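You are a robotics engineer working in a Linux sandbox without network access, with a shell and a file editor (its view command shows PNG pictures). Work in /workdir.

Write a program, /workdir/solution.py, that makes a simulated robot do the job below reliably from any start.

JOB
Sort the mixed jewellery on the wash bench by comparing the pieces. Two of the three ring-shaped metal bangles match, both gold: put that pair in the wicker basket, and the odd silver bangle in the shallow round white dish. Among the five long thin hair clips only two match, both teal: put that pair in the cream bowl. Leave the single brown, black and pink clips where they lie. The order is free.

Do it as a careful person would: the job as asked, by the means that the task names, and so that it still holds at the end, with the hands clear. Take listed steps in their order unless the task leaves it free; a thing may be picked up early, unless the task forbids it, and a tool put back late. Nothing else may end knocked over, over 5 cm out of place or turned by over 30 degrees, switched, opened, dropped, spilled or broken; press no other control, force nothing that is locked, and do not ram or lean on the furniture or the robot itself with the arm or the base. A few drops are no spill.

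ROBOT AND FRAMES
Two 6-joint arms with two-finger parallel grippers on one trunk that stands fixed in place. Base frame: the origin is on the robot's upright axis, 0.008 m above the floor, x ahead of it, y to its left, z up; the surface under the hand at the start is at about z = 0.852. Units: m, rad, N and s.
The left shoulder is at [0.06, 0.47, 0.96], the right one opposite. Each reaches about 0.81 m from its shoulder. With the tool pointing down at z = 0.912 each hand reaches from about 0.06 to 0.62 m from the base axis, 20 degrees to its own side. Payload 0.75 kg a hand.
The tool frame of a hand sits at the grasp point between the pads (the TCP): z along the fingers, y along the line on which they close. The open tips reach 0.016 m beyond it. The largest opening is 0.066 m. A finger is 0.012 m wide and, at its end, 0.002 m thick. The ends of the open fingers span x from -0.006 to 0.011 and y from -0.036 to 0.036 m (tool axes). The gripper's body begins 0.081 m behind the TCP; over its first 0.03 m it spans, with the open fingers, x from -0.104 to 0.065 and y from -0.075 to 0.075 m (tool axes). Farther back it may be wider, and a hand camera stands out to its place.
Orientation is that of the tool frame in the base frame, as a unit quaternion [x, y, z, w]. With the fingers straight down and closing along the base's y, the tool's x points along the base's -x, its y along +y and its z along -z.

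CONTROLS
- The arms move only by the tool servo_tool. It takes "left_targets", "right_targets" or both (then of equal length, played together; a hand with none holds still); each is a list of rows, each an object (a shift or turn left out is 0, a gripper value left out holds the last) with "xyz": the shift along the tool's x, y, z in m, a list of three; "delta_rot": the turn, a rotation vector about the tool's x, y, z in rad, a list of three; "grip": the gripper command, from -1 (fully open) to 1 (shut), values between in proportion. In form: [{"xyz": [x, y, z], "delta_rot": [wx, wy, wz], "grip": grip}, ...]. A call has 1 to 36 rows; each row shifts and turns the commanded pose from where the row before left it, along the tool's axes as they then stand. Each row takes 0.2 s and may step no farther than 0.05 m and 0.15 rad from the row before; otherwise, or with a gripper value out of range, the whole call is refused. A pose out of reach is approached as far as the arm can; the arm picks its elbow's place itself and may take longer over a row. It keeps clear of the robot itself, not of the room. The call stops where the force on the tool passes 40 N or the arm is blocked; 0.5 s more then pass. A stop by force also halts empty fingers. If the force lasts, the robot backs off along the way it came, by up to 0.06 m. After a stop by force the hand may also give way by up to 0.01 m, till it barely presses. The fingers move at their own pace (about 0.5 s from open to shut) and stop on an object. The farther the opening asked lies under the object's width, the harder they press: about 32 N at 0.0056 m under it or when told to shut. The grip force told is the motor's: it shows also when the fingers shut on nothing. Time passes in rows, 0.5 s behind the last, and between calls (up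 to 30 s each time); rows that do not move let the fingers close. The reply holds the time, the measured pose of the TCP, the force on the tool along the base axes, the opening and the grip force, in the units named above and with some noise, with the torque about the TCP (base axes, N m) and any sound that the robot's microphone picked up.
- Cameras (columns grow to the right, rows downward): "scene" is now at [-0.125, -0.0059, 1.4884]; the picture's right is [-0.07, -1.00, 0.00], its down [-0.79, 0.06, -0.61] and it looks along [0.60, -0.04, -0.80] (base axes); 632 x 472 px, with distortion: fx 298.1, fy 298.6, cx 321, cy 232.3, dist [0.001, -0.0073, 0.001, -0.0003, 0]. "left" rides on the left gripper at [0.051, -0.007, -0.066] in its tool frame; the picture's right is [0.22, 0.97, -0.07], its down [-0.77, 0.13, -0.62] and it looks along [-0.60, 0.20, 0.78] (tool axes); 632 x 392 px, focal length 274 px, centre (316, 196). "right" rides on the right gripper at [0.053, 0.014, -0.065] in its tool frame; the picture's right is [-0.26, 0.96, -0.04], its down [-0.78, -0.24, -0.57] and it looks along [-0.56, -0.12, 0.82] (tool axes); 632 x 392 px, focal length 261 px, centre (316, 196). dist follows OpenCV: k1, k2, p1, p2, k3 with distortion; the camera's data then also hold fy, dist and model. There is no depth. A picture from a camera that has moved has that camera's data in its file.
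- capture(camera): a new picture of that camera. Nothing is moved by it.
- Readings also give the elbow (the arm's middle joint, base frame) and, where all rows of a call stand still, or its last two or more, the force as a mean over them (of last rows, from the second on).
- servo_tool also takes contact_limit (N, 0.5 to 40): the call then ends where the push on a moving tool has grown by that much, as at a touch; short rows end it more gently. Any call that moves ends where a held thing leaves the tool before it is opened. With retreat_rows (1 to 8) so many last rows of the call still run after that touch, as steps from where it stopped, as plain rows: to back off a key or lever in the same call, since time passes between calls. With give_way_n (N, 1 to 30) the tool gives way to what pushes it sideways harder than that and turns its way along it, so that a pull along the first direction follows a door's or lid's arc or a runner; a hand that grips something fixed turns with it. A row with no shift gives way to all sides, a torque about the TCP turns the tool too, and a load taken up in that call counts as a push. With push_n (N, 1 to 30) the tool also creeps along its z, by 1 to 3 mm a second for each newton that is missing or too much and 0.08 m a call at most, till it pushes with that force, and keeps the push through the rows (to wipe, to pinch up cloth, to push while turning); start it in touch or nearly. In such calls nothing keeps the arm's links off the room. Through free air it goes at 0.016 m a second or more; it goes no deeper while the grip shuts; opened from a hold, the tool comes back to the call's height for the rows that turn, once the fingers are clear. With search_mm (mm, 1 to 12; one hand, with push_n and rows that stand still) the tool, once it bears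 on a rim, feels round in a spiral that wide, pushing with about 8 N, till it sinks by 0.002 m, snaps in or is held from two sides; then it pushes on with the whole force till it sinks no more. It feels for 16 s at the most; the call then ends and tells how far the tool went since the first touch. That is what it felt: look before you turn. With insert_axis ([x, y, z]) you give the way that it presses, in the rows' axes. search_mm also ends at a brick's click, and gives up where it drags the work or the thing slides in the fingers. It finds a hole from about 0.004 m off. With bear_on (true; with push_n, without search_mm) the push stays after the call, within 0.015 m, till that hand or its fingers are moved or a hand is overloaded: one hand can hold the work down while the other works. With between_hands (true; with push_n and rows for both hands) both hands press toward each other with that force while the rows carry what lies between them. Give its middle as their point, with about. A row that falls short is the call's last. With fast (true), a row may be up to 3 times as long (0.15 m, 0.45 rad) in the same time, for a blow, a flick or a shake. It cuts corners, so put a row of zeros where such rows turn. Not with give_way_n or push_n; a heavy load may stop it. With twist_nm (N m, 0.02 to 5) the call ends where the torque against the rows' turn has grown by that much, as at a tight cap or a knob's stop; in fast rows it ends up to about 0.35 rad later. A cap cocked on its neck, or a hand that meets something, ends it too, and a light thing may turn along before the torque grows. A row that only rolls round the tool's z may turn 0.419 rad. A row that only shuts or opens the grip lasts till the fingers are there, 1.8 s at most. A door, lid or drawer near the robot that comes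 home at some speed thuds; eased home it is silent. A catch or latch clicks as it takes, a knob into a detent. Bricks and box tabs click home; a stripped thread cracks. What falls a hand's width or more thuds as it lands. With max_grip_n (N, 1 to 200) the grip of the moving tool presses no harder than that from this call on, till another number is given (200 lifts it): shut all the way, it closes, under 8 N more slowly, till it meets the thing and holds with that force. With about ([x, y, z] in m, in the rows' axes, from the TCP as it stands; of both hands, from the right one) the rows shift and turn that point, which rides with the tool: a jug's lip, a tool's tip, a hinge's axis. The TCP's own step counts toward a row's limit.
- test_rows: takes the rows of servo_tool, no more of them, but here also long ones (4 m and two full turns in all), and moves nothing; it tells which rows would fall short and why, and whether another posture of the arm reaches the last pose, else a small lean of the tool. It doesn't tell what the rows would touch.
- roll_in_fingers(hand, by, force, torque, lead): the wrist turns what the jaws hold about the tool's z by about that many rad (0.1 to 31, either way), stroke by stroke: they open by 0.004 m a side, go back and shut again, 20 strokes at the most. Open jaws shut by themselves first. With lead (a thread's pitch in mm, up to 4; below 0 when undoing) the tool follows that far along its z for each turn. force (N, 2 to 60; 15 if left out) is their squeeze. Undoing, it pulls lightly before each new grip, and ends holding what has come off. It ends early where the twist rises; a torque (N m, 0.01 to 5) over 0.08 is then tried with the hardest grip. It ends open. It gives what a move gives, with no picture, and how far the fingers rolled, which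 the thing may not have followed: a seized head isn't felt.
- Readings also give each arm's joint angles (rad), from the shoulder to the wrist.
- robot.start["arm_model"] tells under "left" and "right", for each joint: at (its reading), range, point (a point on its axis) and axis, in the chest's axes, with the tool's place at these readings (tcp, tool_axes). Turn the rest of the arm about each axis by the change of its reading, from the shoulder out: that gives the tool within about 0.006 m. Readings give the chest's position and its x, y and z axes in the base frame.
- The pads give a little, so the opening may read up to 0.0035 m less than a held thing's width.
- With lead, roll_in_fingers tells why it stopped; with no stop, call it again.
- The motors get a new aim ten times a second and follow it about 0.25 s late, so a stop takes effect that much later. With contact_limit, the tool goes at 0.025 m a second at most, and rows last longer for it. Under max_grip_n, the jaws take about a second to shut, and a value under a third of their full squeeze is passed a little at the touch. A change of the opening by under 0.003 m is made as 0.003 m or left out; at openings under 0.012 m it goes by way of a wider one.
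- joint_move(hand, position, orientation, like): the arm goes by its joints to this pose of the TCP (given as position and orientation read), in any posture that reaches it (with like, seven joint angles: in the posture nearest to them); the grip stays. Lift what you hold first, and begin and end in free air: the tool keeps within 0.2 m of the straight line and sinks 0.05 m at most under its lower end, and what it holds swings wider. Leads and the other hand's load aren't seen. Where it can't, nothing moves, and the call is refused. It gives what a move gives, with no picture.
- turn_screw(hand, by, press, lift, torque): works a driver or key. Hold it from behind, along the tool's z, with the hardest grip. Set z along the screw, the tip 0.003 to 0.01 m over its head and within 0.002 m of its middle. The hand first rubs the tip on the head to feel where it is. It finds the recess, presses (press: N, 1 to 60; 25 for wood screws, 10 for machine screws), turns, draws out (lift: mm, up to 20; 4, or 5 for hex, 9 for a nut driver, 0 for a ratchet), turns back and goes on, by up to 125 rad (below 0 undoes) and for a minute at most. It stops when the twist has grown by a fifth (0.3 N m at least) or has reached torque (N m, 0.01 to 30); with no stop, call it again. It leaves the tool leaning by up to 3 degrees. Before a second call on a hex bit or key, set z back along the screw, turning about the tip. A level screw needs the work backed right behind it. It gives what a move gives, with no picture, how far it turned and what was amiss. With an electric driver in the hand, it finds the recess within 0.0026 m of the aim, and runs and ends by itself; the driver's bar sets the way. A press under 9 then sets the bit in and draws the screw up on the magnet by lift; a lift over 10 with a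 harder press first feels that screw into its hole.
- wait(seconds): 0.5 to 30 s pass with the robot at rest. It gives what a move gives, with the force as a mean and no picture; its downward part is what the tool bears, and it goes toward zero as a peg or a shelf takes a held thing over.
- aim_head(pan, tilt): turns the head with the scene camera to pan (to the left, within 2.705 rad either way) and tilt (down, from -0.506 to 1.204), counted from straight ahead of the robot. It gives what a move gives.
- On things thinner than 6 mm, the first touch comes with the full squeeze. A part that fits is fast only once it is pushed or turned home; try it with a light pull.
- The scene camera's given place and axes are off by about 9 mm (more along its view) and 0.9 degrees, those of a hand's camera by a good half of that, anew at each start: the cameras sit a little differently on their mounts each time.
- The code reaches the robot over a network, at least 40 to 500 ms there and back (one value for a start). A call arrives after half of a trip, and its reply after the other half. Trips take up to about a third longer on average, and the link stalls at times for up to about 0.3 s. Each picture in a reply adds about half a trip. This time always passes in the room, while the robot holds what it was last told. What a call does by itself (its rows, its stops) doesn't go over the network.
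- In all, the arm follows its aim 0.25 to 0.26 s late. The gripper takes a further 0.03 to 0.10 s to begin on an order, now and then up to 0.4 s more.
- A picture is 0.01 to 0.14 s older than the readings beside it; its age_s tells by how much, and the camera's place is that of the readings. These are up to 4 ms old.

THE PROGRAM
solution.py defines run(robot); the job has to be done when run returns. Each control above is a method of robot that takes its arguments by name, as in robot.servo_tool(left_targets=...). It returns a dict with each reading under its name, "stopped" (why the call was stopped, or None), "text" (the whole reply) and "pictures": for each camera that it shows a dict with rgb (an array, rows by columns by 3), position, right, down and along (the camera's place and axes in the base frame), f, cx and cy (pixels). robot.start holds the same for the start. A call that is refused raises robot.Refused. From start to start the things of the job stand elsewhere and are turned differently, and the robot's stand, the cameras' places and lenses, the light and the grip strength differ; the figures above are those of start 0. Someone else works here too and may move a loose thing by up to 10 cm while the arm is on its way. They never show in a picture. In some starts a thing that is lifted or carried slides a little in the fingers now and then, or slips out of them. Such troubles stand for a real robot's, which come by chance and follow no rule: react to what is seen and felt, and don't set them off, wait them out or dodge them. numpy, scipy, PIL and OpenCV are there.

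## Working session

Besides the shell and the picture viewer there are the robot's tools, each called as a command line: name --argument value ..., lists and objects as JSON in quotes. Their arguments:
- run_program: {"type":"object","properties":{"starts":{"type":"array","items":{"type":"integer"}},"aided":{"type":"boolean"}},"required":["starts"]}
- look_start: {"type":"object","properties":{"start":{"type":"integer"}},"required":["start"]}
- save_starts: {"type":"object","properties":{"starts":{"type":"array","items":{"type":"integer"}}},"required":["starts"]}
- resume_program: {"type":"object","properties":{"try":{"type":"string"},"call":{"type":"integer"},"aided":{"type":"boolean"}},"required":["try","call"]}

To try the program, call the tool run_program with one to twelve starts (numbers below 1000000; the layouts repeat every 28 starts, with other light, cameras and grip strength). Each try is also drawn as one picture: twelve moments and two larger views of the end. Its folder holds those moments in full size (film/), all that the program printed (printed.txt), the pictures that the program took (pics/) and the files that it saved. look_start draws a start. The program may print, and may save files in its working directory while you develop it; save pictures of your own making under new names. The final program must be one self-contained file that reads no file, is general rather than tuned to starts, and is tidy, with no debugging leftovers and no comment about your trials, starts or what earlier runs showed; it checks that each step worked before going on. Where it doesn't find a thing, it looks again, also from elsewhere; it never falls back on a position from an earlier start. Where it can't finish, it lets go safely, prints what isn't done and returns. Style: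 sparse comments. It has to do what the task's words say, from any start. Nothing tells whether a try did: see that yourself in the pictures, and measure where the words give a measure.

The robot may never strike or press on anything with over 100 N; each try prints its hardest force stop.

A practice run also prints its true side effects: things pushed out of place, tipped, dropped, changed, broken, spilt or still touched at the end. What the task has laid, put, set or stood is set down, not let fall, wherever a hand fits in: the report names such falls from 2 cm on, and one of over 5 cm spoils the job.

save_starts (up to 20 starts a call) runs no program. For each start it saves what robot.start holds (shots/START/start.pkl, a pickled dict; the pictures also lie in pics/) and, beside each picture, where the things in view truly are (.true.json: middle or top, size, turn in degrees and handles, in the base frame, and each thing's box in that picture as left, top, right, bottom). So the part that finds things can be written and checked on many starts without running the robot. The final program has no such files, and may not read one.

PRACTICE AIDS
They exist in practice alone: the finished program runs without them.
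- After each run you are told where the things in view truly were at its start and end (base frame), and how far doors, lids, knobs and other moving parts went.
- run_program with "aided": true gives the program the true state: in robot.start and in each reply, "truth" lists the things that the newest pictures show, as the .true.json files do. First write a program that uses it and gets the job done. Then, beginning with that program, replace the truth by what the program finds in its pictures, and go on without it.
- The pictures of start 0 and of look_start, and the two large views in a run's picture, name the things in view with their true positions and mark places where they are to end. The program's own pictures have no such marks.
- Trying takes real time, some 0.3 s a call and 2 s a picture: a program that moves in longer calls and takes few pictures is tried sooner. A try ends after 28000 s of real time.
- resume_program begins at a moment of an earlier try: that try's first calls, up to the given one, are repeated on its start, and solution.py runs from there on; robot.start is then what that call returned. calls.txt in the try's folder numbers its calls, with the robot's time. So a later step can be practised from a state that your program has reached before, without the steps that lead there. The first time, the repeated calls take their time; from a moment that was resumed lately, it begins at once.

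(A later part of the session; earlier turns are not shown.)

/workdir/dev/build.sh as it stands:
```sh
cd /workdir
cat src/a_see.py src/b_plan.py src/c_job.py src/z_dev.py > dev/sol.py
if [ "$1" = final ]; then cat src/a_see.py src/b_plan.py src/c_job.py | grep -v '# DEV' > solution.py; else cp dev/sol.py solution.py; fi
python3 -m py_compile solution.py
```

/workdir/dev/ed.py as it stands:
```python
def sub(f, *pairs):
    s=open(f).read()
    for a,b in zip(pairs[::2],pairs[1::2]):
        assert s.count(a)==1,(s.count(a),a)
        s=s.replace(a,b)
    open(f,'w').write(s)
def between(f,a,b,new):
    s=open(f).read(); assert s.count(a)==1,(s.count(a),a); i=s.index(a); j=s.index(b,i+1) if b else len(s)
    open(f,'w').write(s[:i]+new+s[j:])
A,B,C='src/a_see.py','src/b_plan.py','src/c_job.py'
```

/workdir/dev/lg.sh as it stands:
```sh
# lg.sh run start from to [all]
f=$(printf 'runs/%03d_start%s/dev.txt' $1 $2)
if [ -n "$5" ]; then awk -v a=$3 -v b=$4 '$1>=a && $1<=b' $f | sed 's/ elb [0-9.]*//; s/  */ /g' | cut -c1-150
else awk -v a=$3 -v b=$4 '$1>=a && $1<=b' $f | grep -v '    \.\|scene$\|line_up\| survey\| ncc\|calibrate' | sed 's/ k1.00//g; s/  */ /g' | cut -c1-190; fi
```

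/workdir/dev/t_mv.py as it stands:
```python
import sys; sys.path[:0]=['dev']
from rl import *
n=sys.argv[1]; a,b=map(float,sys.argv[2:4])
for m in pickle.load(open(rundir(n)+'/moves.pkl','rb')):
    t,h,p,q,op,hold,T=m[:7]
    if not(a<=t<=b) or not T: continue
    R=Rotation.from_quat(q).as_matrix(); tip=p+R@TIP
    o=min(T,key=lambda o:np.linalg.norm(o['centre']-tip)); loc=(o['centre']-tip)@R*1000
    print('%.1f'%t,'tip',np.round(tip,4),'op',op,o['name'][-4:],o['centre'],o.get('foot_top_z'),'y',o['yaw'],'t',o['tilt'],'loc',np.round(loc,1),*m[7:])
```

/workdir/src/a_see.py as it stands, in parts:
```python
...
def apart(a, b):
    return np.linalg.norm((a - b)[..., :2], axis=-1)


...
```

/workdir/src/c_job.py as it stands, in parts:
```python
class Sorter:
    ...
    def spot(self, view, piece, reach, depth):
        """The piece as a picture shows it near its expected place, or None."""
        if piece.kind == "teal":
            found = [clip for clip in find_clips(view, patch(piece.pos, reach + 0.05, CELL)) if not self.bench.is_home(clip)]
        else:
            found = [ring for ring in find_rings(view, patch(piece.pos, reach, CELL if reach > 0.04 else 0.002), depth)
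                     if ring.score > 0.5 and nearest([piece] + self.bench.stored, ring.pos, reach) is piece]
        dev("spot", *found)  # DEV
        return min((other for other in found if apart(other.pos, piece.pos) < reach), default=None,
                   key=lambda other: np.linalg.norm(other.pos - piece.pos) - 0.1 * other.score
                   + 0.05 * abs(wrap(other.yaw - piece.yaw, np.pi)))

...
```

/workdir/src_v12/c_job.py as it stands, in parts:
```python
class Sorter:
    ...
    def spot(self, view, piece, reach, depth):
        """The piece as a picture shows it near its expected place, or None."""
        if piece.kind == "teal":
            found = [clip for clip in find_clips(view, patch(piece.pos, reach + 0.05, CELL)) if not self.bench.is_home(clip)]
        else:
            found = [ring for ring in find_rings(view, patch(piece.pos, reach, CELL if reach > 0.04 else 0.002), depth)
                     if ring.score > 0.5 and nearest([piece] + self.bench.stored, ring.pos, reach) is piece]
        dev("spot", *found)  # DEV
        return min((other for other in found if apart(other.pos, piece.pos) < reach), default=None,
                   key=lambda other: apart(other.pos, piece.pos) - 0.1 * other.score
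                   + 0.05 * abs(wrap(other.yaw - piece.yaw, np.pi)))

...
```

```bash
cd /workdir && python3 - <<'E'
import sys; sys.path.insert(0,'dev')
from ed import *
sub(C,"key=lambda other: apart(other.pos, piece.pos) - 0.1 * other.score","key=lambda other: np.linalg.norm(other.pos - piece.pos) - 0.1 * other.score")
E
sh dev/build.sh; sh dev/lg.sh 18 27 262 279 a | grep -v 'pic\|ncc'; python3 dev/t_mv.py 18:27 262 282; echo; sh dev/lg.sh 18 18 114 140
```

```text
 262.1 . r 1 [ 0.5055 -0.1234 0.8621] lag [ 0.8 3.5 11.1] F [2.3, -0.2, 9.9] 0.0204 
 263.1 . r 1 [ 0.5054 -0.1231 0.8621] lag [-0.1 0.3 -3.9] F [3.4, 2.1, -1.5] 0.0204 
 263.1 touch [0.0006 0.0008 0.0003]
 265.2 . r 2 [ 0.5048 -0.1229 0.8622] lag [-0.6 0.5 -3.8] F [4.9, 2.8, -1.0] 0.01 
 266.1 . r 1 [ 0.5053 -0.1228 0.8626] lag [-0.2 0.6 -1. ] F [-0.3, -0.6, -0.9] 0.01 
 267.1 . r 1 [ 0.5049 -0.1229 0.8622] lag [-0.5 0.5 1.2] F [-1.5, -1.3, 1.9] 0.01 
 268.1 . r 1 [ 0.5052 -0.1225 0.8627] lag [-0.3 0.8 4.1] F [-1.6, -1.5, 3.8] 0.01 
 269.1 . r 1 [ 0.506 -0.1217 0.8631] lag [0.5 1.5 7. ] F [2.7, 0.4, 5.7] 0.01 
 270.0 . r 1 [ 0.5069 -0.1214 0.8619] lag [1.3 1.8 8.2] F [2.1, -0.3, 5.7] 0.01 
 271.1 . r 1 [ 0.507 -0.1213 0.8619] lag [ 2.7 2.7 10.7] F [2.8, -0.6, 8.4] 0.01 
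 272.0 . r 1 [ 0.5075 -0.1209 0.8617] lag [ 3.1 3.1 13. ] F [0.2, -2.9, 9.9] 0.0104 
 273.0 . r 1 [ 0.5075 -0.1194 0.8621] lag [0.1 1.4 2.3] F [-5.7, -2.7, 2.3] 0.01 
 274.3 . r 2 [ 0.5077 -0.1192 0.8623] lag [0.2 1.5 2.5] F [1.1, -0.5, 4.1] 0.0048 
 274.3 shut 0.0048
 275.7 . r 3 [ 0.504 -0.1221 0.8811] lag [ -3.1 -1. -19. ] F [-2.0, -0.7, -9.9] 0.0076 
 275.7 release 5.151 [0. 0. 0.0145] [-48.3626 -8. ]
 277.7 . r 7 [ 0.5044 -0.1216 0.8914] lag [ -12.4 -127.6 -53. ] F [-4.5, -1.2, -0.2] 0 stopped in row 1 (right hand): the held thing left the tool; th
262.1 tip [ 0.5055 -0.1234  0.8621] op 0.0204 ngle [0.479, -0.116, 0.866] [0.86, 0.872] y -100.0 t 0 loc [ 2.4 26.7 -7.5]
263.1 tip [ 0.5054 -0.1231  0.8621] op 0.0204 ngle [0.479, -0.116, 0.866] [0.86, 0.872] y -100.0 t 0 loc [ 2.7 26.4 -7.5]
265.2 tip [ 0.5048 -0.1229  0.8622] op 0.01 ngle [0.479, -0.116, 0.866] [0.86, 0.872] y -100.0 t 0 loc [ 2.8 25.8 -7.3]
266.1 tip [ 0.5053 -0.1228  0.8626] op 0.01 ngle [0.479, -0.116, 0.866] [0.86, 0.872] y -100.0 t 0 loc [ 3.2 26.1 -7.3]
267.1 tip [ 0.5049 -0.1229  0.8622] op 0.01 ngle [0.479, -0.116, 0.866] [0.86, 0.872] y -100.0 t 0 loc [ 2.7 25.9 -7.3]
268.1 tip [ 0.5052 -0.1225  0.8627] op 0.01 ngle [0.479, -0.116, 0.866] [0.86, 0.872] y -100.0 t 0 loc [ 3.3 26.  -7.3]
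269.1 tip [ 0.506  -0.1217  0.8631] op 0.01 ngle [0.479, -0.116, 0.866] [0.86, 0.872] y -100.0 t 0 loc [ 4.3 26.3 -7.7]
270.0 tip [ 0.5069 -0.1214  0.8619] op 0.01 ngle [0.479, -0.116, 0.866] [0.86, 0.872] y -100.0 t 0 loc [ 3.9 26.9 -9.3]
271.1 tip [ 0.507  -0.1213  0.8619] op 0.01 ngle [0.479, -0.116, 0.866] [0.86, 0.872] y -100.0 t 0 loc [ 4.  26.9 -9.3]
272.0 tip [ 0.5075 -0.1209  0.8617] op 0.0104 ngle [0.479, -0.116, 0.866] [0.86, 0.872] y -100.0 t 0 loc [  4.3  27.1 -10. ]
273.0 tip [ 0.5075 -0.1194  0.8621] op 0.01 ngle [0.479, -0.116, 0.866] [0.86, 0.872] y -100.0 t 0 loc [  5.6  26.4 -10.5]
274.3 tip [ 0.5077 -0.1192  0.8623] op 0.0048 ngle [0.48, -0.115, 0.866] [0.86, 0.872] y -100.0 t 0 loc [ 4.9 26.1 -9.6]
275.7 tip [ 0.504  -0.1221  0.8811] op 0.0076 ngle [0.479, -0.118, 0.873] [0.857, 0.888] y -100.0 t 12 loc [12.4 23.5  0.4]
277.7 tip [ 0.5044 -0.1216  0.8914] op 0.0 ngle [0.474, -0.114, 0.866] [0.86, 0.872] y -97.0 t 0 loc [23.8 29.6 13.6]
279.6 tip [ 0.4723 -0.1802  0.9672] op 0.0 ngle [0.474, -0.114, 0.866] [0.86, 0.872] y -97.0 t 0 loc [ 24.3  28.8 114.9]

 114.4 grasp <teal 0.400,-0.291,0.000 y91 s0.78 t-0.10> right 0 0 0.023 4.544 bowl
 119.1 pic 21 right {clip 0.401,-0.281,-0.002 y88 t0} {clip 0.367,-0.309,-0.002 y-120 t0}
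 119.1 spot <teal 0.407,-0.285,0.000 y87 s0.81 t-0.09> <teal 0.275,-0.257,0.000 y173 s0.74 t-0.08>
 121.7 pic 22 right {clip 0.393,-0.286,-0.002 y88 t0} {clip 0.359,-0.314,-0.002 y-120 t0}
 121.7 spot <teal 0.396,-0.288,0.000 y88 s0.72 t-0.09>
 126.7 touch [0.0022 0.0009 0.0109]
 136.7 shut 0
```

run_program --starts '[29,30,31,34,36,38,39,41,43,47,54,73]' --aided true

```text
start 29: the program ran to its end; ended at 235 s after 238 calls; force stops 0; side effects: none; picture: runs/019_start29/film.png
truly, at the start (base frame, m): bangle middle [0.411, 0.268, 0.863], turned 8.0 degrees; guest basket top [0.385, 0.043, 0.863], turned -9.0 degrees; bangle middle [0.314, 0.286, 0.863], turned -37.0 degrees; hair clip middle [0.44, -0.303, 0.859], turned 74.0 degrees; salts bowl top [0.364, -0.139, 0.862], turned -132.0 degrees; hair clip middle [0.257, -0.292, 0.859], turned -80.0 degrees; bangle middle [0.526, -0.114, 0.863], turned 15.0 degrees; spare soap dish top [0.593, 0.031, 0.861], turned -158.0 degrees; hair clip middle [0.351, -0.369, 0.859], turned 91.0 degrees; hair clip middle [0.393, 0.328, 0.859], turned -15.0 degrees; hair clip middle [0.279, -0.17, 0.859], turned -100.0 degrees; hair clip jaw middle [0.279, -0.168, 0.866], turned to -0.0 degrees (shut 0.0, open 19.0); salts bowl middle [0.364, -0.139, 0.883], turned -132.0 degrees; hair clip jaw middle [0.256, -0.289, 0.866], turned to -0.0 degrees (shut 0.0, open 19.0); guest basket middle [0.385, 0.043, 0.883], turned -9.0 degrees; hair clip jaw middle [0.44, -0.306, 0.866], turned to -0.0 degrees (shut 0.0, open 19.0)
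truly, at the end (base frame, m): bangle middle [0.357, 0.055, 0.869], turned -9.0 degrees; guest basket top [0.385, 0.043, 0.863], turned -9.0 degrees; bangle middle [0.436, 0.044, 0.869], turned -50.0 degrees; hair clip middle [0.36, -0.144, 0.878], turned 69.0 degrees; salts bowl top [0.363, -0.14, 0.862], turned -132.0 degrees; hair clip middle [0.373, -0.147, 0.886], turned -99.0 degrees; bangle middle [0.59, 0.032, 0.868], turned -9.0 degrees; spare soap dish top [0.593, 0.031, 0.861], turned -158.0 degrees; hair clip middle [0.351, -0.369, 0.859], turned 91.0 degrees; hair clip middle [0.393, 0.328, 0.859], turned -15.0 degrees; hair clip middle [0.279, -0.17, 0.859], turned -100.0 degrees; hair clip jaw middle [0.351, -0.372, 0.866], turned to -0.0 degrees (shut 0.0, open 19.0); hair clip jaw middle [0.391, 0.329, 0.866], turned to -0.0 degrees (shut 0.0, open 19.0); hand lotion pump middle [0.571, -0.522, 1.024], slid to -0.0 (shut 0.0, open 0.013); pot lid middle [0.523, -0.362, 0.899], turned -92.0 degrees; hand balm pot middle [0.523, -0.362, 0.879], turned -92.0 degrees
truly, parts that move: hair clip jaw turns from 0 (shut) to 19 (open) degrees: -0 at the start, -0 to -0 on the way, -0 at the end; hair clip jaw turns from 0 (shut) to 19 (open) degrees: -0 at the start, -0 to -0 on the way, -0 at the end; hair clip jaw turns from 0 (shut) to 19 (open) degrees: -0 at the start, -0 to -0 on the way, -0 at the end; hair clip jaw turns from 0 (shut) to 19 (open) degrees: -0 at the start, -0 to -0 on the way, -0 at the end; hair clip jaw turns from 0 (shut) to 19 (open) degrees: -0 at the start, -0 to -0 on the way, -0 at the end; hand lotion pump slides from 0 (shut) to 13 (open) mm: -0 at the start, -0 to -0 on the way, -0 at the end; soap blanks drawer slides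 from 0 (shut) to 328 (open) mm: 0 at the start, 0 to 0 on the way, 0 at the end; hair clip jaw turns from 0 (shut) to 19 (open) degrees: -0 at the start, -0 to -0 on the way, -0 at the end
All five pieces are sorted.

start 30: the program ran to its end; ended at 309 s after 241 calls; force stops 0; side effects: none; picture: runs/019_start30/film.png
truly, at the start (base frame, m): bangle middle [0.46, 0.237, 0.866], turned -171.0 degrees; guest basket top [0.368, 0.079, 0.866], turned 176.0 degrees; bangle middle [0.369, 0.275, 0.866], turned -99.0 degrees; hair clip middle [0.31, -0.36, 0.862], turned -144.0 degrees; salts bowl top [0.363, -0.142, 0.865], turned 163.0 degrees; hair clip middle [0.373, -0.238, 0.862], turned -15.0 degrees; bangle middle [0.5, -0.196, 0.866], turned -159.0 degrees; spare soap dish top [0.579, -0.021, 0.864], turned -92.0 degrees; hair clip middle [0.267, -0.47, 0.862], turned 86.0 degrees; hair clip middle [0.32, 0.365, 0.862], turned 95.0 degrees; hair clip middle [0.284, -0.203, 0.862], turned -85.0 degrees; hair clip jaw middle [0.283, -0.2, 0.869], turned to -0.0 degrees (shut 0.0, open 19.0); salts bowl middle [0.363, -0.142, 0.886], turned 163.0 degrees; guest basket middle [0.368, 0.079, 0.886], turned 176.0 degrees; hair clip jaw middle [0.371, -0.237, 0.869], turned to -0.0 degrees (shut 0.0, open 19.0); hair clip jaw middle [0.312, -0.358, 0.869], turned to -0.0 degrees (shut 0.0, open 19.0)
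truly, at the end (base frame, m): bangle middle [0.415, 0.087, 0.872], turned -141.0 degrees; guest basket top [0.368, 0.079, 0.866], turned 176.0 degrees; bangle middle [0.332, 0.075, 0.872], turned -126.0 degrees; hair clip middle [0.357, -0.148, 0.88], turned -138.0 degrees; salts bowl top [0.363, -0.146, 0.865], turned 159.0 degrees; hair clip middle [0.367, -0.14, 0.89], turned -42.0 degrees; bangle middle [0.579, -0.022, 0.871], turned 163.0 degrees; spare soap dish top [0.579, -0.021, 0.864], turned -92.0 degrees; hair clip middle [0.267, -0.47, 0.862], turned 86.0 degrees; hair clip middle [0.32, 0.365, 0.862], turned 95.0 degrees; hair clip middle [0.284, -0.203, 0.862], turned -85.0 degrees; hair clip jaw middle [0.267, -0.472, 0.869], turned to -0.0 degrees (shut 0.0, open 19.0); hair clip jaw middle [0.32, 0.363, 0.869], turned to -0.0 degrees (shut 0.0, open 19.0); hand lotion pump middle [0.553, -0.539, 1.027], slid to -0.0 (shut 0.0, open 0.013); pot lid middle [0.512, -0.377, 0.904], turned -95.0 degrees; hair clip jaw middle [0.283, -0.2, 0.869], turned to -0.0 degrees (shut 0.0, open 19.0)
truly, parts that move: hair clip jaw turns from 0 (shut) to 19 (open) degrees: -0 at the start, -0 to -0 on the way, -0 at the end; hair clip jaw turns from 0 (shut) to 19 (open) degrees: -0 at the start, -0 to -0 on the way, -0 at the end; hair clip jaw turns from 0 (shut) to 19 (open) degrees: -0 at the start, -0 to -0 on the way, -0 at the end; hair clip jaw turns from 0 (shut) to 19 (open) degrees: -0 at the start, -0 to -0 on the way, -0 at the end; hair clip jaw turns from 0 (shut) to 19 (open) degrees: -0 at the start, -0 to -0 on the way, -0 at the end; hand lotion pump slides from 0 (shut) to 13 (open) mm: -0 at the start, -0 to -0 on the way, -0 at the end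; soap blanks drawer slides from 0 (shut) to 328 (open) mm: 0 at the start, 0 to 0 on the way, 0 at the end; hair clip jaw turns from 0 (shut) to 19 (open) degrees: -0 at the start, -0 to -0 on the way, -0 at the end
All five pieces are sorted.

start 31: the program ran to its end; ended at 281 s after 271 calls; force stops 0; side effects: none; picture: runs/019_start31/film.png
truly, at the start (base frame, m): bangle middle [0.445, 0.311, 0.868], turned 2.0 degrees; guest basket top [0.374, 0.116, 0.869], turned -1.0 degrees; bangle middle [0.297, 0.365, 0.868], turned 86.0 degrees; hair clip middle [0.403, -0.204, 0.864], turned -83.0 degrees; salts bowl top [0.362, -0.073, 0.867], turned -99.0 degrees; hair clip middle [0.347, -0.16, 0.864], turned 12.0 degrees; bangle middle [0.496, -0.092, 0.868], turned -165.0 degrees; spare soap dish top [0.571, 0.06, 0.867], turned -89.0 degrees; hair clip middle [0.31, -0.306, 0.864], turned -176.0 degrees; hair clip middle [0.365, 0.393, 0.864], turned 80.0 degrees; hair clip middle [0.285, -0.047, 0.864], turned 88.0 degrees; guest basket middle [0.374, 0.116, 0.888], turned -1.0 degrees; hair clip jaw middle [0.285, -0.05, 0.872], turned to -0.0 degrees (shut 0.0, open 19.0); salts bowl middle [0.362, -0.073, 0.889], turned -99.0 degrees; hair clip jaw middle [0.344, -0.161, 0.872], turned to -0.0 degrees (shut 0.0, open 19.0); hair clip jaw middle [0.402, -0.201, 0.872], turned to -0.0 degrees (shut 0.0, open 19.0)
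truly, at the end (base frame, m): bangle middle [0.329, 0.107, 0.875], turned -12.0 degrees; guest basket top [0.374, 0.116, 0.869], turned -1.0 degrees; bangle middle [0.417, 0.122, 0.875], turned 93.0 degrees; hair clip middle [0.364, -0.079, 0.883], turned -86.0 degrees; salts bowl top [0.362, -0.074, 0.867], turned -95.0 degrees; bangle middle [0.572, 0.06, 0.873], turned -124.0 degrees; spare soap dish top [0.571, 0.06, 0.867], turned -89.0 degrees; hair clip middle [0.31, -0.306, 0.864], turned -176.0 degrees; hair clip middle [0.365, 0.393, 0.864], turned 80.0 degrees; hair clip middle [0.285, -0.047, 0.864], turned 88.0 degrees; hair clip jaw middle [0.364, 0.39, 0.872], turned to -0.0 degrees (shut 0.0, open 19.0); hair clip jaw middle [0.313, -0.306, 0.872], turned to -0.0 degrees (shut 0.0, open 19.0); hand lotion pump middle [0.581, -0.441, 1.029], slid to -0.0 (shut 0.0, open 0.013); wooden spatula middle [0.526, 0.439, 0.864], turned -87.0 degrees; monday lid middle [0.519, -0.567, 0.881], turned to -0.0 degrees (shut 0.0, open 120.0); tuesday lid middle [0.519, -0.589, 0.881], turned to -0.0 degrees (shut 0.0, open 120.0)
truly, parts that move: hair clip jaw turns from 0 (shut) to 19 (open) degrees: -0 at the start, -0 to -0 on the way, -0 at the end; hair clip jaw turns from 0 (shut) to 19 (open) degrees: -0 at the start, -0 to -0 on the way, -0 at the end; hair clip jaw turns from 0 (shut) to 19 (open) degrees: -0 at the start, -0 to -0 on the way, -0 at the end; hair clip jaw turns from 0 (shut) to 19 (open) degrees: -0 at the start, -0 to -0 on the way, -0 at the end; hair clip jaw turns from 0 (shut) to 19 (open) degrees: -0 at the start, -0 to -0 on the way, -0 at the end; hand lotion pump slides from 0 (shut) to 13 (open) mm: -0 at the start, -0 to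 -0 on the way, -0 at the end; monday lid turns from 0 (shut) to 120 (open) degrees: -0 at the start, -0 to -0 on the way, -0 at the end; soap blanks drawer slides from 0 (shut) to 328 (open) mm: 0 at the start, 0 to 0 on the way, 0 at the end
All five pieces are sorted.

start 34: the program ran to its end; ended at 271 s after 238 calls; force stops 0; side effects: none; picture: runs/019_start34/film.png
truly, at the start (base frame, m): bangle middle [0.404, 0.239, 0.864], turned -89.0 degrees; guest basket top [0.387, 0.08, 0.864], turned 6.0 degrees; bangle middle [0.293, 0.272, 0.864], turned -108.0 degrees; salts bowl top [0.371, -0.101, 0.863], turned 4.0 degrees; hair clip middle [0.302, -0.192, 0.86], turned -84.0 degrees; bangle middle [0.516, -0.204, 0.864], turned -175.0 degrees; spare soap dish top [0.581, 0.085, 0.863], turned -72.0 degrees; hair clip middle [0.478, -0.379, 0.86], turned -166.0 degrees; hair clip middle [0.314, 0.38, 0.86], turned 33.0 degrees; hair clip middle [0.27, -0.089, 0.86], turned 49.0 degrees; hair clip jaw middle [0.269, -0.091, 0.867], turned to -0.0 degrees (shut 0.0, open 19.0); salts bowl middle [0.371, -0.101, 0.883], turned 4.0 degrees; hair clip jaw middle [0.302, -0.189, 0.867], turned to -0.0 degrees (shut 0.0, open 19.0); guest basket middle [0.387, 0.08, 0.882], turned 6.0 degrees; hair clip jaw middle [0.439, -0.309, 0.867], turned to -0.0 degrees (shut 0.0, open 19.0); hair clip jaw middle [0.312, 0.379, 0.867], turned to -0.0 degrees (shut 0.0, open 19.0)
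truly, at the end (base frame, m): bangle middle [0.426, 0.077, 0.87], turned -66.0 degrees; guest basket top [0.387, 0.08, 0.864], turned 6.0 degrees; bangle middle [0.349, 0.082, 0.87], turned -126.0 degrees; hair clip middle [0.372, -0.094, 0.886], turned -5.0 degrees; salts bowl top [0.371, -0.101, 0.863], turned 5.0 degrees; hair clip middle [0.372, -0.106, 0.877], turned -85.0 degrees; bangle middle [0.584, 0.086, 0.869], turned -119.0 degrees; spare soap dish top [0.581, 0.085, 0.863], turned -72.0 degrees; hair clip middle [0.478, -0.379, 0.86], turned -166.0 degrees; hair clip middle [0.27, -0.089, 0.86], turned 49.0 degrees; hair clip jaw middle [0.312, 0.379, 0.867], turned to -0.0 degrees (shut 0.0, open 19.0); hair clip jaw middle [0.48, -0.378, 0.867], turned to -0.0 degrees (shut 0.0, open 19.0); hand lotion pump middle [0.589, -0.471, 1.025], slid to -0.0 (shut 0.0, open 0.013); wooden spatula middle [0.531, 0.408, 0.86], turned -87.0 degrees; pot lid middle [0.536, -0.312, 0.898], turned -91.0 degrees; hand lotion bottle middle [0.59, -0.463, 0.929], turned -1.0 degrees
truly, parts that move: hair clip jaw turns from 0 (shut) to 19 (open) degrees: -0 at the start, -0 to -0 on the way, -0 at the end; hair clip jaw turns from 0 (shut) to 19 (open) degrees: -0 at the start, -0 to -0 on the way, -0 at the end; hair clip jaw turns from 0 (shut) to 19 (open) degrees: -0 at the start, -0 to -0 on the way, -0 at the end; hair clip jaw turns from 0 (shut) to 19 (open) degrees: -0 at the start, -0 to -0 on the way, -0 at the end; hair clip jaw turns from 0 (shut) to 19 (open) degrees: -0 at the start, -0 to -0 on the way, -0 at the end; hand lotion pump slides from 0 (shut) to 13 (open) mm: -0 at the start, -0 to -0 on the way, -0 at the end; hair clip jaw turns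 from 0 (shut) to 19 (open) degrees: -0 at the start, -0 to -0 on the way, -0 at the end; soap blanks drawer slides from 0 (shut) to 328 (open) mm: 0 at the start, 0 to 0 on the way, 0 at the end
All five pieces are sorted.

start 36: the program ran to its end; ended at 285 s after 253 calls; force stops 0; side effects: none; picture: runs/019_start36/film.png
truly, at the start (base frame, m): bangle middle [0.384, 0.322, 0.866], turned -77.0 degrees; guest basket top [0.362, 0.12, 0.866], turned -5.0 degrees; bangle middle [0.307, 0.275, 0.866], turned 162.0 degrees; hair clip middle [0.443, -0.301, 0.862], turned -21.0 degrees; salts bowl top [0.357, -0.056, 0.864], turned 104.0 degrees; hair clip middle [0.401, -0.233, 0.862], turned -113.0 degrees; bangle middle [0.473, -0.117, 0.866], turned 12.0 degrees; spare soap dish top [0.563, 0.129, 0.864], turned -98.0 degrees; hair clip middle [0.336, -0.216, 0.862], turned -37.0 degrees; hair clip middle [0.298, 0.449, 0.862], turned 174.0 degrees; hair clip middle [0.26, -0.15, 0.862], turned 79.0 degrees; hair clip jaw middle [0.26, -0.152, 0.869], turned to -0.0 degrees (shut 0.0, open 19.0); salts bowl middle [0.357, -0.056, 0.885], turned 104.0 degrees; guest basket middle [0.362, 0.12, 0.886], turned -5.0 degrees; hair clip jaw middle [0.334, -0.214, 0.869], turned to -0.0 degrees (shut 0.0, open 19.0); hair clip jaw middle [0.402, -0.23, 0.869], turned to -0.0 degrees (shut 0.0, open 19.0)
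truly, at the end (base frame, m): bangle middle [0.322, 0.106, 0.872], turned -65.0 degrees; guest basket top [0.362, 0.12, 0.866], turned -5.0 degrees; bangle middle [0.404, 0.121, 0.872], turned -173.0 degrees; salts bowl top [0.356, -0.057, 0.864], turned 105.0 degrees; hair clip middle [0.358, -0.062, 0.88], turned -87.0 degrees; bangle middle [0.566, 0.129, 0.871], turned 22.0 degrees; spare soap dish top [0.563, 0.129, 0.864], turned -98.0 degrees; hair clip middle [0.336, -0.216, 0.862], turned -37.0 degrees; hair clip middle [0.298, 0.449, 0.862], turned 174.0 degrees; hair clip middle [0.26, -0.15, 0.862], turned 79.0 degrees; hair clip jaw middle [0.301, 0.448, 0.869], turned to -0.0 degrees (shut 0.0, open 19.0); wooden spatula middle [0.489, 0.462, 0.862], turned -84.0 degrees; hair clip jaw middle [0.334, -0.214, 0.869], turned to -0.0 degrees (shut 0.0, open 19.0); hand lotion pump middle [0.592, -0.413, 1.027], slid to -0.0 (shut 0.0, open 0.013); monday lid middle [0.538, -0.545, 0.878], turned to -0.0 degrees (shut 0.0, open 120.0); face mask cup middle [0.555, 0.434, 0.89], turned -88.0 degrees
truly, parts that move: hair clip jaw turns from 0 (shut) to 19 (open) degrees: -0 at the start, -0 to -0 on the way, -0 at the end; hair clip jaw turns from 0 (shut) to 19 (open) degrees: -0 at the start, -0 to -0 on the way, -0 at the end; hair clip jaw turns from 0 (shut) to 19 (open) degrees: -0 at the start, -0 to -0 on the way, -0 at the end; hair clip jaw turns from 0 (shut) to 19 (open) degrees: -0 at the start, -0 to -0 on the way, -0 at the end; hair clip jaw turns from 0 (shut) to 19 (open) degrees: -0 at the start, -0 to -0 on the way, -0 at the end; hand lotion pump slides from 0 (shut) to 13 (open) mm: -0 at the start, -0 to -0 on the way, -0 at the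 end; hair clip jaw turns from 0 (shut) to 19 (open) degrees: -0 at the start, -0 to -0 on the way, -0 at the end; soap blanks drawer slides from 0 (shut) to 328 (open) mm: 0 at the start, 0 to 0 on the way, 0 at the end
All five pieces are sorted.

start 38: the program ran to its end; ended at 288 s after 304 calls; force stops 0; side effects: none; picture: runs/019_start38/film.png
truly, at the start (base frame, m): bangle middle [0.433, 0.281, 0.873], turned -145.0 degrees; guest basket top [0.398, 0.086, 0.873], turned 1.0 degrees; bangle middle [0.319, 0.266, 0.873], turned -38.0 degrees; hair clip middle [0.533, -0.199, 0.869], turned -66.0 degrees; salts bowl top [0.441, -0.13, 0.872], turned -105.0 degrees; hair clip middle [0.375, -0.231, 0.869], turned 80.0 degrees; bangle middle [0.544, -0.083, 0.873], turned 85.0 degrees; spare soap dish top [0.607, 0.08, 0.872], turned -93.0 degrees; hair clip middle [0.363, -0.376, 0.869], turned 103.0 degrees; hair clip middle [0.468, 0.453, 0.869], turned 134.0 degrees; hair clip middle [0.345, -0.14, 0.869], turned 72.0 degrees; hair clip jaw middle [0.344, -0.143, 0.876], turned to -0.0 degrees (shut 0.0, open 19.0); guest basket middle [0.398, 0.086, 0.892], turned 1.0 degrees; salts bowl middle [0.441, -0.13, 0.894], turned -105.0 degrees; hair clip jaw middle [0.374, -0.234, 0.876], turned to -0.0 degrees (shut 0.0, open 19.0); hair clip jaw middle [0.532, -0.196, 0.876], turned to -0.0 degrees (shut 0.0, open 19.0)
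truly, at the end (base frame, m): bangle middle [0.449, 0.1, 0.879], turned -128.0 degrees; guest basket top [0.398, 0.086, 0.873], turned 1.0 degrees; bangle middle [0.36, 0.071, 0.879], turned -68.0 degrees; salts bowl top [0.439, -0.131, 0.872], turned -104.0 degrees; hair clip middle [0.439, -0.133, 0.894], turned 77.0 degrees; bangle middle [0.608, 0.079, 0.878], turned 80.0 degrees; spare soap dish top [0.607, 0.08, 0.872], turned -93.0 degrees; hair clip middle [0.363, -0.376, 0.869], turned 103.0 degrees; hair clip middle [0.468, 0.453, 0.869], turned 134.0 degrees; hair clip middle [0.345, -0.14, 0.869], turned 72.0 degrees; hair clip jaw middle [0.364, -0.378, 0.876], turned to -0.0 degrees (shut 0.0, open 19.0); hair clip jaw middle [0.47, 0.451, 0.876], turned to -0.0 degrees (shut 0.0, open 19.0); wooden spatula middle [0.541, 0.443, 0.869], turned -82.0 degrees; hair clip jaw middle [0.344, -0.143, 0.876], turned to -0.0 degrees (shut 0.0, open 19.0); face mask cup middle [0.608, 0.417, 0.897], turned -86.0 degrees; hair clip jaw middle [0.432, -0.13, 0.913], turned to -0.0 degrees (shut 0.0, open 19.0)
truly, parts that move: hair clip jaw turns from 0 (shut) to 19 (open) degrees: -0 at the start, -0 to -0 on the way, -0 at the end; hair clip jaw turns from 0 (shut) to 19 (open) degrees: -0 at the start, -0 to -0 on the way, -0 at the end; hair clip jaw turns from 0 (shut) to 19 (open) degrees: -0 at the start, -0 to -0 on the way, -0 at the end; hair clip jaw turns from 0 (shut) to 19 (open) degrees: -0 at the start, -0 to -0 on the way, -0 at the end; hair clip jaw turns from 0 (shut) to 19 (open) degrees: -0 at the start, -0 to -0 on the way, -0 at the end; soap blanks drawer slides from 0 (shut) to 328 (open) mm: 0 at the start, 0 to 0 on the way, 0 at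 the end; hand lotion pump slides from 0 (shut) to 13 (open) mm: -0 at the start, -0 to -0 on the way, -0 at the end; hair clip jaw turns from 0 (shut) to 19 (open) degrees: -0 at the start, -0 to -0 on the way, -0 at the end
A move ended early: stopped in row 5 (right hand): the held thing left the tool; the commanded pose is now the measured one
The teal clip slipped out of the fingers.
All five pieces are sorted.

start 39: the program ran to its end; ended at 336 s after 264 calls; force stops 0; side effects: guest basket was pushed out of place; picture: runs/019_start39/film.png
truly, at the start (base frame, m): bangle middle [0.431, 0.194, 0.867], turned -109.0 degrees; guest basket top [0.374, 0.06, 0.867], turned 6.0 degrees; bangle middle [0.297, 0.27, 0.867], turned -134.0 degrees; hair clip middle [0.511, -0.198, 0.863], turned 28.0 degrees; salts bowl top [0.377, -0.131, 0.866], turned -158.0 degrees; hair clip middle [0.368, -0.302, 0.863], turned -135.0 degrees; bangle middle [0.506, -0.118, 0.867], turned -85.0 degrees; spare soap dish top [0.557, 0.079, 0.866], turned -94.0 degrees; hair clip middle [0.356, -0.438, 0.863], turned 165.0 degrees; hair clip middle [0.417, 0.412, 0.863], turned 81.0 degrees; hair clip middle [0.268, -0.148, 0.863], turned 111.0 degrees; salts bowl middle [0.377, -0.131, 0.889], turned -158.0 degrees; hair clip jaw middle [0.269, -0.151, 0.871], turned to -0.0 degrees (shut 0.0, open 19.0); guest basket middle [0.374, 0.06, 0.886], turned 6.0 degrees; hair clip jaw middle [0.37, -0.3, 0.871], turned to -0.0 degrees (shut 0.0, open 19.0); hair clip jaw middle [0.509, -0.2, 0.871], turned to -0.0 degrees (shut 0.0, open 19.0)
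truly, at the end (base frame, m): bangle middle [0.304, 0.081, 0.873], turned -138.0 degrees; guest basket top [0.336, 0.095, 0.867], turned 7.0 degrees; bangle middle [0.382, 0.109, 0.873], turned -169.0 degrees; hair clip middle [0.378, -0.13, 0.889], turned 41.0 degrees; salts bowl top [0.377, -0.131, 0.866], turned -158.0 degrees; hair clip middle [0.377, -0.129, 0.901], turned -63.0 degrees; bangle middle [0.537, 0.117, 0.894], turned -73.0 degrees; spare soap dish top [0.553, 0.08, 0.866], turned -97.0 degrees; hair clip middle [0.356, -0.438, 0.863], turned 165.0 degrees; hair clip middle [0.417, 0.412, 0.863], turned 81.0 degrees; hair clip middle [0.268, -0.148, 0.863], turned 111.0 degrees; hair clip jaw middle [0.359, -0.438, 0.871], turned to -0.0 degrees (shut 0.0, open 19.0); hair clip jaw middle [0.417, 0.409, 0.871], turned to -0.0 degrees (shut 0.0, open 19.0); wooden spatula middle [0.491, 0.404, 0.863], turned -82.0 degrees; hair clip jaw middle [0.269, -0.151, 0.871], turned to -0.0 degrees (shut 0.0, open 19.0); pot lid middle [0.561, -0.312, 0.901], turned -86.0 degrees
truly, parts that move: hair clip jaw turns from 0 (shut) to 19 (open) degrees: -0 at the start, -0 to -0 on the way, -0 at the end; hair clip jaw turns from 0 (shut) to 19 (open) degrees: -0 at the start, -0 to -0 on the way, -0 at the end; hair clip jaw turns from 0 (shut) to 19 (open) degrees: -0 at the start, -0 to -0 on the way, -0 at the end; hair clip jaw turns from 0 (shut) to 19 (open) degrees: -0 at the start, -0 to -0 on the way, -0 at the end; hair clip jaw turns from 0 (shut) to 19 (open) degrees: -0 at the start, -0 to -0 on the way, -0 at the end; soap blanks drawer slides from 0 (shut) to 328 (open) mm: 0 at the start, 0 to 0 on the way, 0 at the end; hair clip jaw turns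 from 0 (shut) to 19 (open) degrees: -0 at the start, -0 to -0 on the way, -0 at the end; hair clip jaw turns from 0 (shut) to 19 (open) degrees: -0 at the start, -0 to -0 on the way, -0 at the end
All five pieces are sorted.

start 41: the program ran to its end; ended at 306 s after 256 calls; force stops 0; side effects: none; picture: runs/019_start41/film.png
truly, at the start (base frame, m): bangle middle [0.491, 0.242, 0.875], turned 97.0 degrees; guest basket top [0.413, 0.075, 0.875], turned 169.0 degrees; bangle middle [0.355, 0.266, 0.875], turned 42.0 degrees; hair clip middle [0.372, -0.251, 0.87], turned 52.0 degrees; salts bowl top [0.413, -0.118, 0.873], turned -123.0 degrees; bangle middle [0.527, -0.102, 0.875], turned 12.0 degrees; spare soap dish top [0.62, 0.014, 0.873], turned -79.0 degrees; hair clip middle [0.299, -0.295, 0.87], turned 145.0 degrees; hair clip middle [0.301, -0.121, 0.87], turned -134.0 degrees; hair clip jaw middle [0.303, -0.118, 0.878], turned to -0.0 degrees (shut 0.0, open 19.0); salts bowl middle [0.413, -0.118, 0.895], turned -123.0 degrees; hair clip jaw middle [0.37, -0.253, 0.878], turned to -0.0 degrees (shut 0.0, open 19.0); hair clip jaw middle [0.301, -0.297, 0.878], turned to -0.0 degrees (shut 0.0, open 19.0); guest basket middle [0.413, 0.075, 0.895], turned 169.0 degrees; hair clip jaw middle [0.445, -0.253, 0.878], turned to -0.0 degrees (shut 0.0, open 19.0); soap bar middle [0.661, 0.697, 0.881], turned -105.0 degrees
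truly, at the end (base frame, m): bangle middle [0.452, 0.071, 0.881], turned 112.0 degrees; guest basket top [0.412, 0.075, 0.875], turned 168.0 degrees; bangle middle [0.364, 0.065, 0.881], turned 7.0 degrees; hair clip middle [0.411, -0.119, 0.894], turned 70.0 degrees; bangle middle [0.611, 0.003, 0.88], turned -20.0 degrees; spare soap dish top [0.615, 0.003, 0.873], turned -77.0 degrees; hair clip middle [0.299, -0.295, 0.87], turned 145.0 degrees; hair clip middle [0.301, -0.121, 0.87], turned -134.0 degrees; hair clip jaw middle [0.301, -0.297, 0.878], turned to -0.0 degrees (shut 0.0, open 19.0); hand lotion pump middle [0.568, -0.499, 1.035], slid to -0.0 (shut 0.0, open 0.013); hair clip jaw middle [0.48, 0.345, 0.878], turned to -0.0 degrees (shut 0.0, open 19.0); pot lid middle [0.532, -0.335, 0.91], turned -97.0 degrees; hand lotion bottle middle [0.569, -0.491, 0.939], turned -7.0 degrees; monday lid middle [0.493, -0.621, 0.886], turned to -0.0 degrees (shut 0.0, open 120.0); hand balm pot middle [0.532, -0.335, 0.89], turned -97.0 degrees; weekly pill box middle [0.49, -0.683, 0.877], turned -94.0 degrees
truly, parts that move: hair clip jaw turns from 0 (shut) to 19 (open) degrees: -0 at the start, -0 to -0 on the way, -0 at the end; hair clip jaw turns from 0 (shut) to 19 (open) degrees: -0 at the start, -0 to -0 on the way, -0 at the end; hair clip jaw turns from 0 (shut) to 19 (open) degrees: -0 at the start, -0 to -0 on the way, -0 at the end; hair clip jaw turns from 0 (shut) to 19 (open) degrees: -0 at the start, -0 to -0 on the way, -0 at the end; hair clip jaw turns from 0 (shut) to 19 (open) degrees: -0 at the start, -0 to -0 on the way, -0 at the end; hand lotion pump slides from 0 (shut) to 13 (open) mm: -0 at the start, -0 to -0 on the way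, -0 at the end; soap blanks drawer slides from 0 (shut) to 328 (open) mm: 0 at the start, 0 to 0 on the way, 0 at the end; hair clip jaw turns from 0 (shut) to 19 (open) degrees: -0 at the start, -0 to -0 on the way, -0 at the end
All five pieces are sorted.

start 43: the program ran to its end; ended at 290 s after 256 calls; force stops 0; side effects: none; picture: runs/019_start43/film.png
truly, at the start (base frame, m): bangle middle [0.463, 0.304, 0.862], turned -84.0 degrees; guest basket top [0.395, 0.111, 0.862], turned -6.0 degrees; bangle middle [0.32, 0.267, 0.862], turned 101.0 degrees; hair clip middle [0.557, -0.111, 0.858], turned -68.0 degrees; salts bowl top [0.455, -0.089, 0.861], turned -67.0 degrees; hair clip middle [0.51, -0.275, 0.858], turned 129.0 degrees; bangle middle [0.581, -0.03, 0.862], turned -80.0 degrees; spare soap dish top [0.611, 0.071, 0.86], turned -67.0 degrees; hair clip middle [0.54, -0.382, 0.858], turned -90.0 degrees; hair clip middle [0.334, 0.326, 0.858], turned -18.0 degrees; hair clip middle [0.359, -0.089, 0.858], turned -69.0 degrees; hair clip jaw middle [0.358, -0.086, 0.865], turned to -0.0 degrees (shut 0.0, open 19.0); guest basket middle [0.395, 0.111, 0.881], turned -6.0 degrees; salts bowl middle [0.455, -0.089, 0.882], turned -67.0 degrees; hair clip jaw middle [0.331, 0.327, 0.865], turned to -0.0 degrees (shut 0.0, open 19.0); hair clip jaw middle [0.556, -0.109, 0.865], turned to -0.0 degrees (shut 0.0, open 19.0)
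truly, at the end (base frame, m): bangle middle [0.372, 0.123, 0.868], turned -48.0 degrees; guest basket top [0.419, 0.111, 0.862], turned -7.0 degrees; bangle middle [0.473, 0.108, 0.868], turned 56.0 degrees; hair clip middle [0.449, -0.089, 0.888], turned -71.0 degrees; salts bowl top [0.453, -0.088, 0.861], turned -65.0 degrees; bangle middle [0.61, 0.067, 0.867], turned -91.0 degrees; spare soap dish top [0.611, 0.071, 0.86], turned -67.0 degrees; hair clip middle [0.54, -0.382, 0.858], turned -90.0 degrees; hair clip middle [0.334, 0.326, 0.858], turned -18.0 degrees; hair clip middle [0.359, -0.089, 0.858], turned -69.0 degrees; hair clip jaw middle [0.331, 0.327, 0.865], turned to -0.0 degrees (shut 0.0, open 19.0); wooden spatula middle [0.54, 0.426, 0.858], turned -80.0 degrees; hair clip jaw middle [0.54, -0.379, 0.865], turned to -0.0 degrees (shut 0.0, open 19.0); cleaning sponge middle [0.548, 0.629, 0.874]; face mask cup middle [0.608, 0.404, 0.886], turned -84.0 degrees; guest basket middle [0.419, 0.111, 0.881], turned -7.0 degrees
truly, parts that move: hair clip jaw turns from 0 (shut) to 19 (open) degrees: -0 at the start, -0 to -0 on the way, -0 at the end; hair clip jaw turns from 0 (shut) to 19 (open) degrees: -0 at the start, -0 to -0 on the way, -0 at the end; hair clip jaw turns from 0 (shut) to 19 (open) degrees: -0 at the start, -0 to -0 on the way, -0 at the end; hair clip jaw turns from 0 (shut) to 19 (open) degrees: -0 at the start, -0 to -0 on the way, -0 at the end; hair clip jaw turns from 0 (shut) to 19 (open) degrees: -0 at the start, -0 to -0 on the way, -0 at the end; hair clip jaw turns from 0 (shut) to 19 (open) degrees: -0 at the start, -0 to -0 on the way, -0 at the end; soap blanks drawer slides from 0 (shut) to 328 (open) mm: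 0 at the start, 0 to 0 on the way, 0 at the end; wax drawer slides from 0 (shut) to 328 (open) mm: 0 at the start, 0 to 0 on the way, 0 at the end
All five pieces are sorted.

start 47: the program ran to its end; ended at 265 s after 250 calls; force stops 0; side effects: none; picture: runs/019_start47/film.png
truly, at the start (base frame, m): bangle middle [0.524, 0.295, 0.874], turned -93.0 degrees; guest basket top [0.434, 0.125, 0.874], turned -175.0 degrees; bangle middle [0.425, 0.345, 0.874], turned -88.0 degrees; hair clip middle [0.474, -0.309, 0.869], turned -130.0 degrees; salts bowl top [0.452, -0.12, 0.872], turned -105.0 degrees; hair clip middle [0.429, -0.228, 0.869], turned 174.0 degrees; bangle middle [0.555, -0.095, 0.874], turned 179.0 degrees; spare soap dish top [0.645, 0.062, 0.872], turned -77.0 degrees; hair clip middle [0.423, -0.413, 0.869], turned 117.0 degrees; hair clip middle [0.461, 0.49, 0.869], turned 117.0 degrees; hair clip middle [0.323, -0.205, 0.869], turned -110.0 degrees; hair clip jaw middle [0.324, -0.203, 0.876], turned to -0.0 degrees (shut 0.0, open 19.0); salts bowl middle [0.452, -0.12, 0.892], turned -105.0 degrees; hair clip jaw middle [0.432, -0.228, 0.876], turned to -0.0 degrees (shut 0.0, open 19.0); guest basket middle [0.434, 0.125, 0.892], turned -175.0 degrees; hair clip jaw middle [0.462, 0.488, 0.876], turned to -0.0 degrees (shut 0.0, open 19.0)
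truly, at the end (base frame, m): bangle middle [0.46, 0.143, 0.88], turned -81.0 degrees; guest basket top [0.418, 0.13, 0.874], turned -176.0 degrees; bangle middle [0.385, 0.12, 0.88], turned -127.0 degrees; hair clip middle [0.457, -0.136, 0.897], turned -102.0 degrees; salts bowl top [0.449, -0.118, 0.872], turned -100.0 degrees; bangle middle [0.643, 0.062, 0.879], turned -172.0 degrees; spare soap dish top [0.645, 0.062, 0.872], turned -77.0 degrees; hair clip middle [0.423, -0.413, 0.869], turned 117.0 degrees; hair clip middle [0.461, 0.49, 0.869], turned 117.0 degrees; hair clip middle [0.323, -0.205, 0.869], turned -110.0 degrees; hair clip jaw middle [0.424, -0.415, 0.876], turned to -0.0 degrees (shut 0.0, open 19.0); hair clip jaw middle [0.462, 0.488, 0.876], turned to -0.0 degrees (shut 0.0, open 19.0); hair clip jaw middle [0.324, -0.203, 0.876], turned to -0.0 degrees (shut 0.0, open 19.0); hand lotion pump middle [0.613, -0.474, 1.035], slid to -0.0 (shut 0.0, open 0.013); monday lid middle [0.542, -0.597, 0.886], turned to -0.0 degrees (shut 0.0, open 120.0); pot lid middle [0.573, -0.312, 0.908], turned -95.0 degrees
truly, parts that move: hair clip jaw turns from 0 (shut) to 19 (open) degrees: -0 at the start, -0 to -0 on the way, -0 at the end; hair clip jaw turns from 0 (shut) to 19 (open) degrees: -0 at the start, -0 to -0 on the way, -0 at the end; hair clip jaw turns from 0 (shut) to 19 (open) degrees: -0 at the start, -0 to -0 on the way, -0 at the end; hair clip jaw turns from 0 (shut) to 19 (open) degrees: -0 at the start, -0 to -0 on the way, -0 at the end; hair clip jaw turns from 0 (shut) to 19 (open) degrees: -0 at the start, -0 to -0 on the way, -0 at the end; hand lotion pump slides from 0 (shut) to 13 (open) mm: -0 at the start, -0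 to -0 on the way, -0 at the end; soap blanks drawer slides from 0 (shut) to 328 (open) mm: 0 at the start, 0 to 0 on the way, 0 at the end; hair clip jaw turns from 0 (shut) to 19 (open) degrees: -0 at the start, -0 to -0 on the way, -0 at the end
A move ended early: stopped in row 11 (right hand): the held thing left the tool; the commanded pose is now the measured one
The teal clip slipped out of the fingers.
All five pieces are sorted.

start 54: the program ran to its end; ended at 359 s after 254 calls; force stops 0; side effects: none; picture: runs/019_start54/film.png
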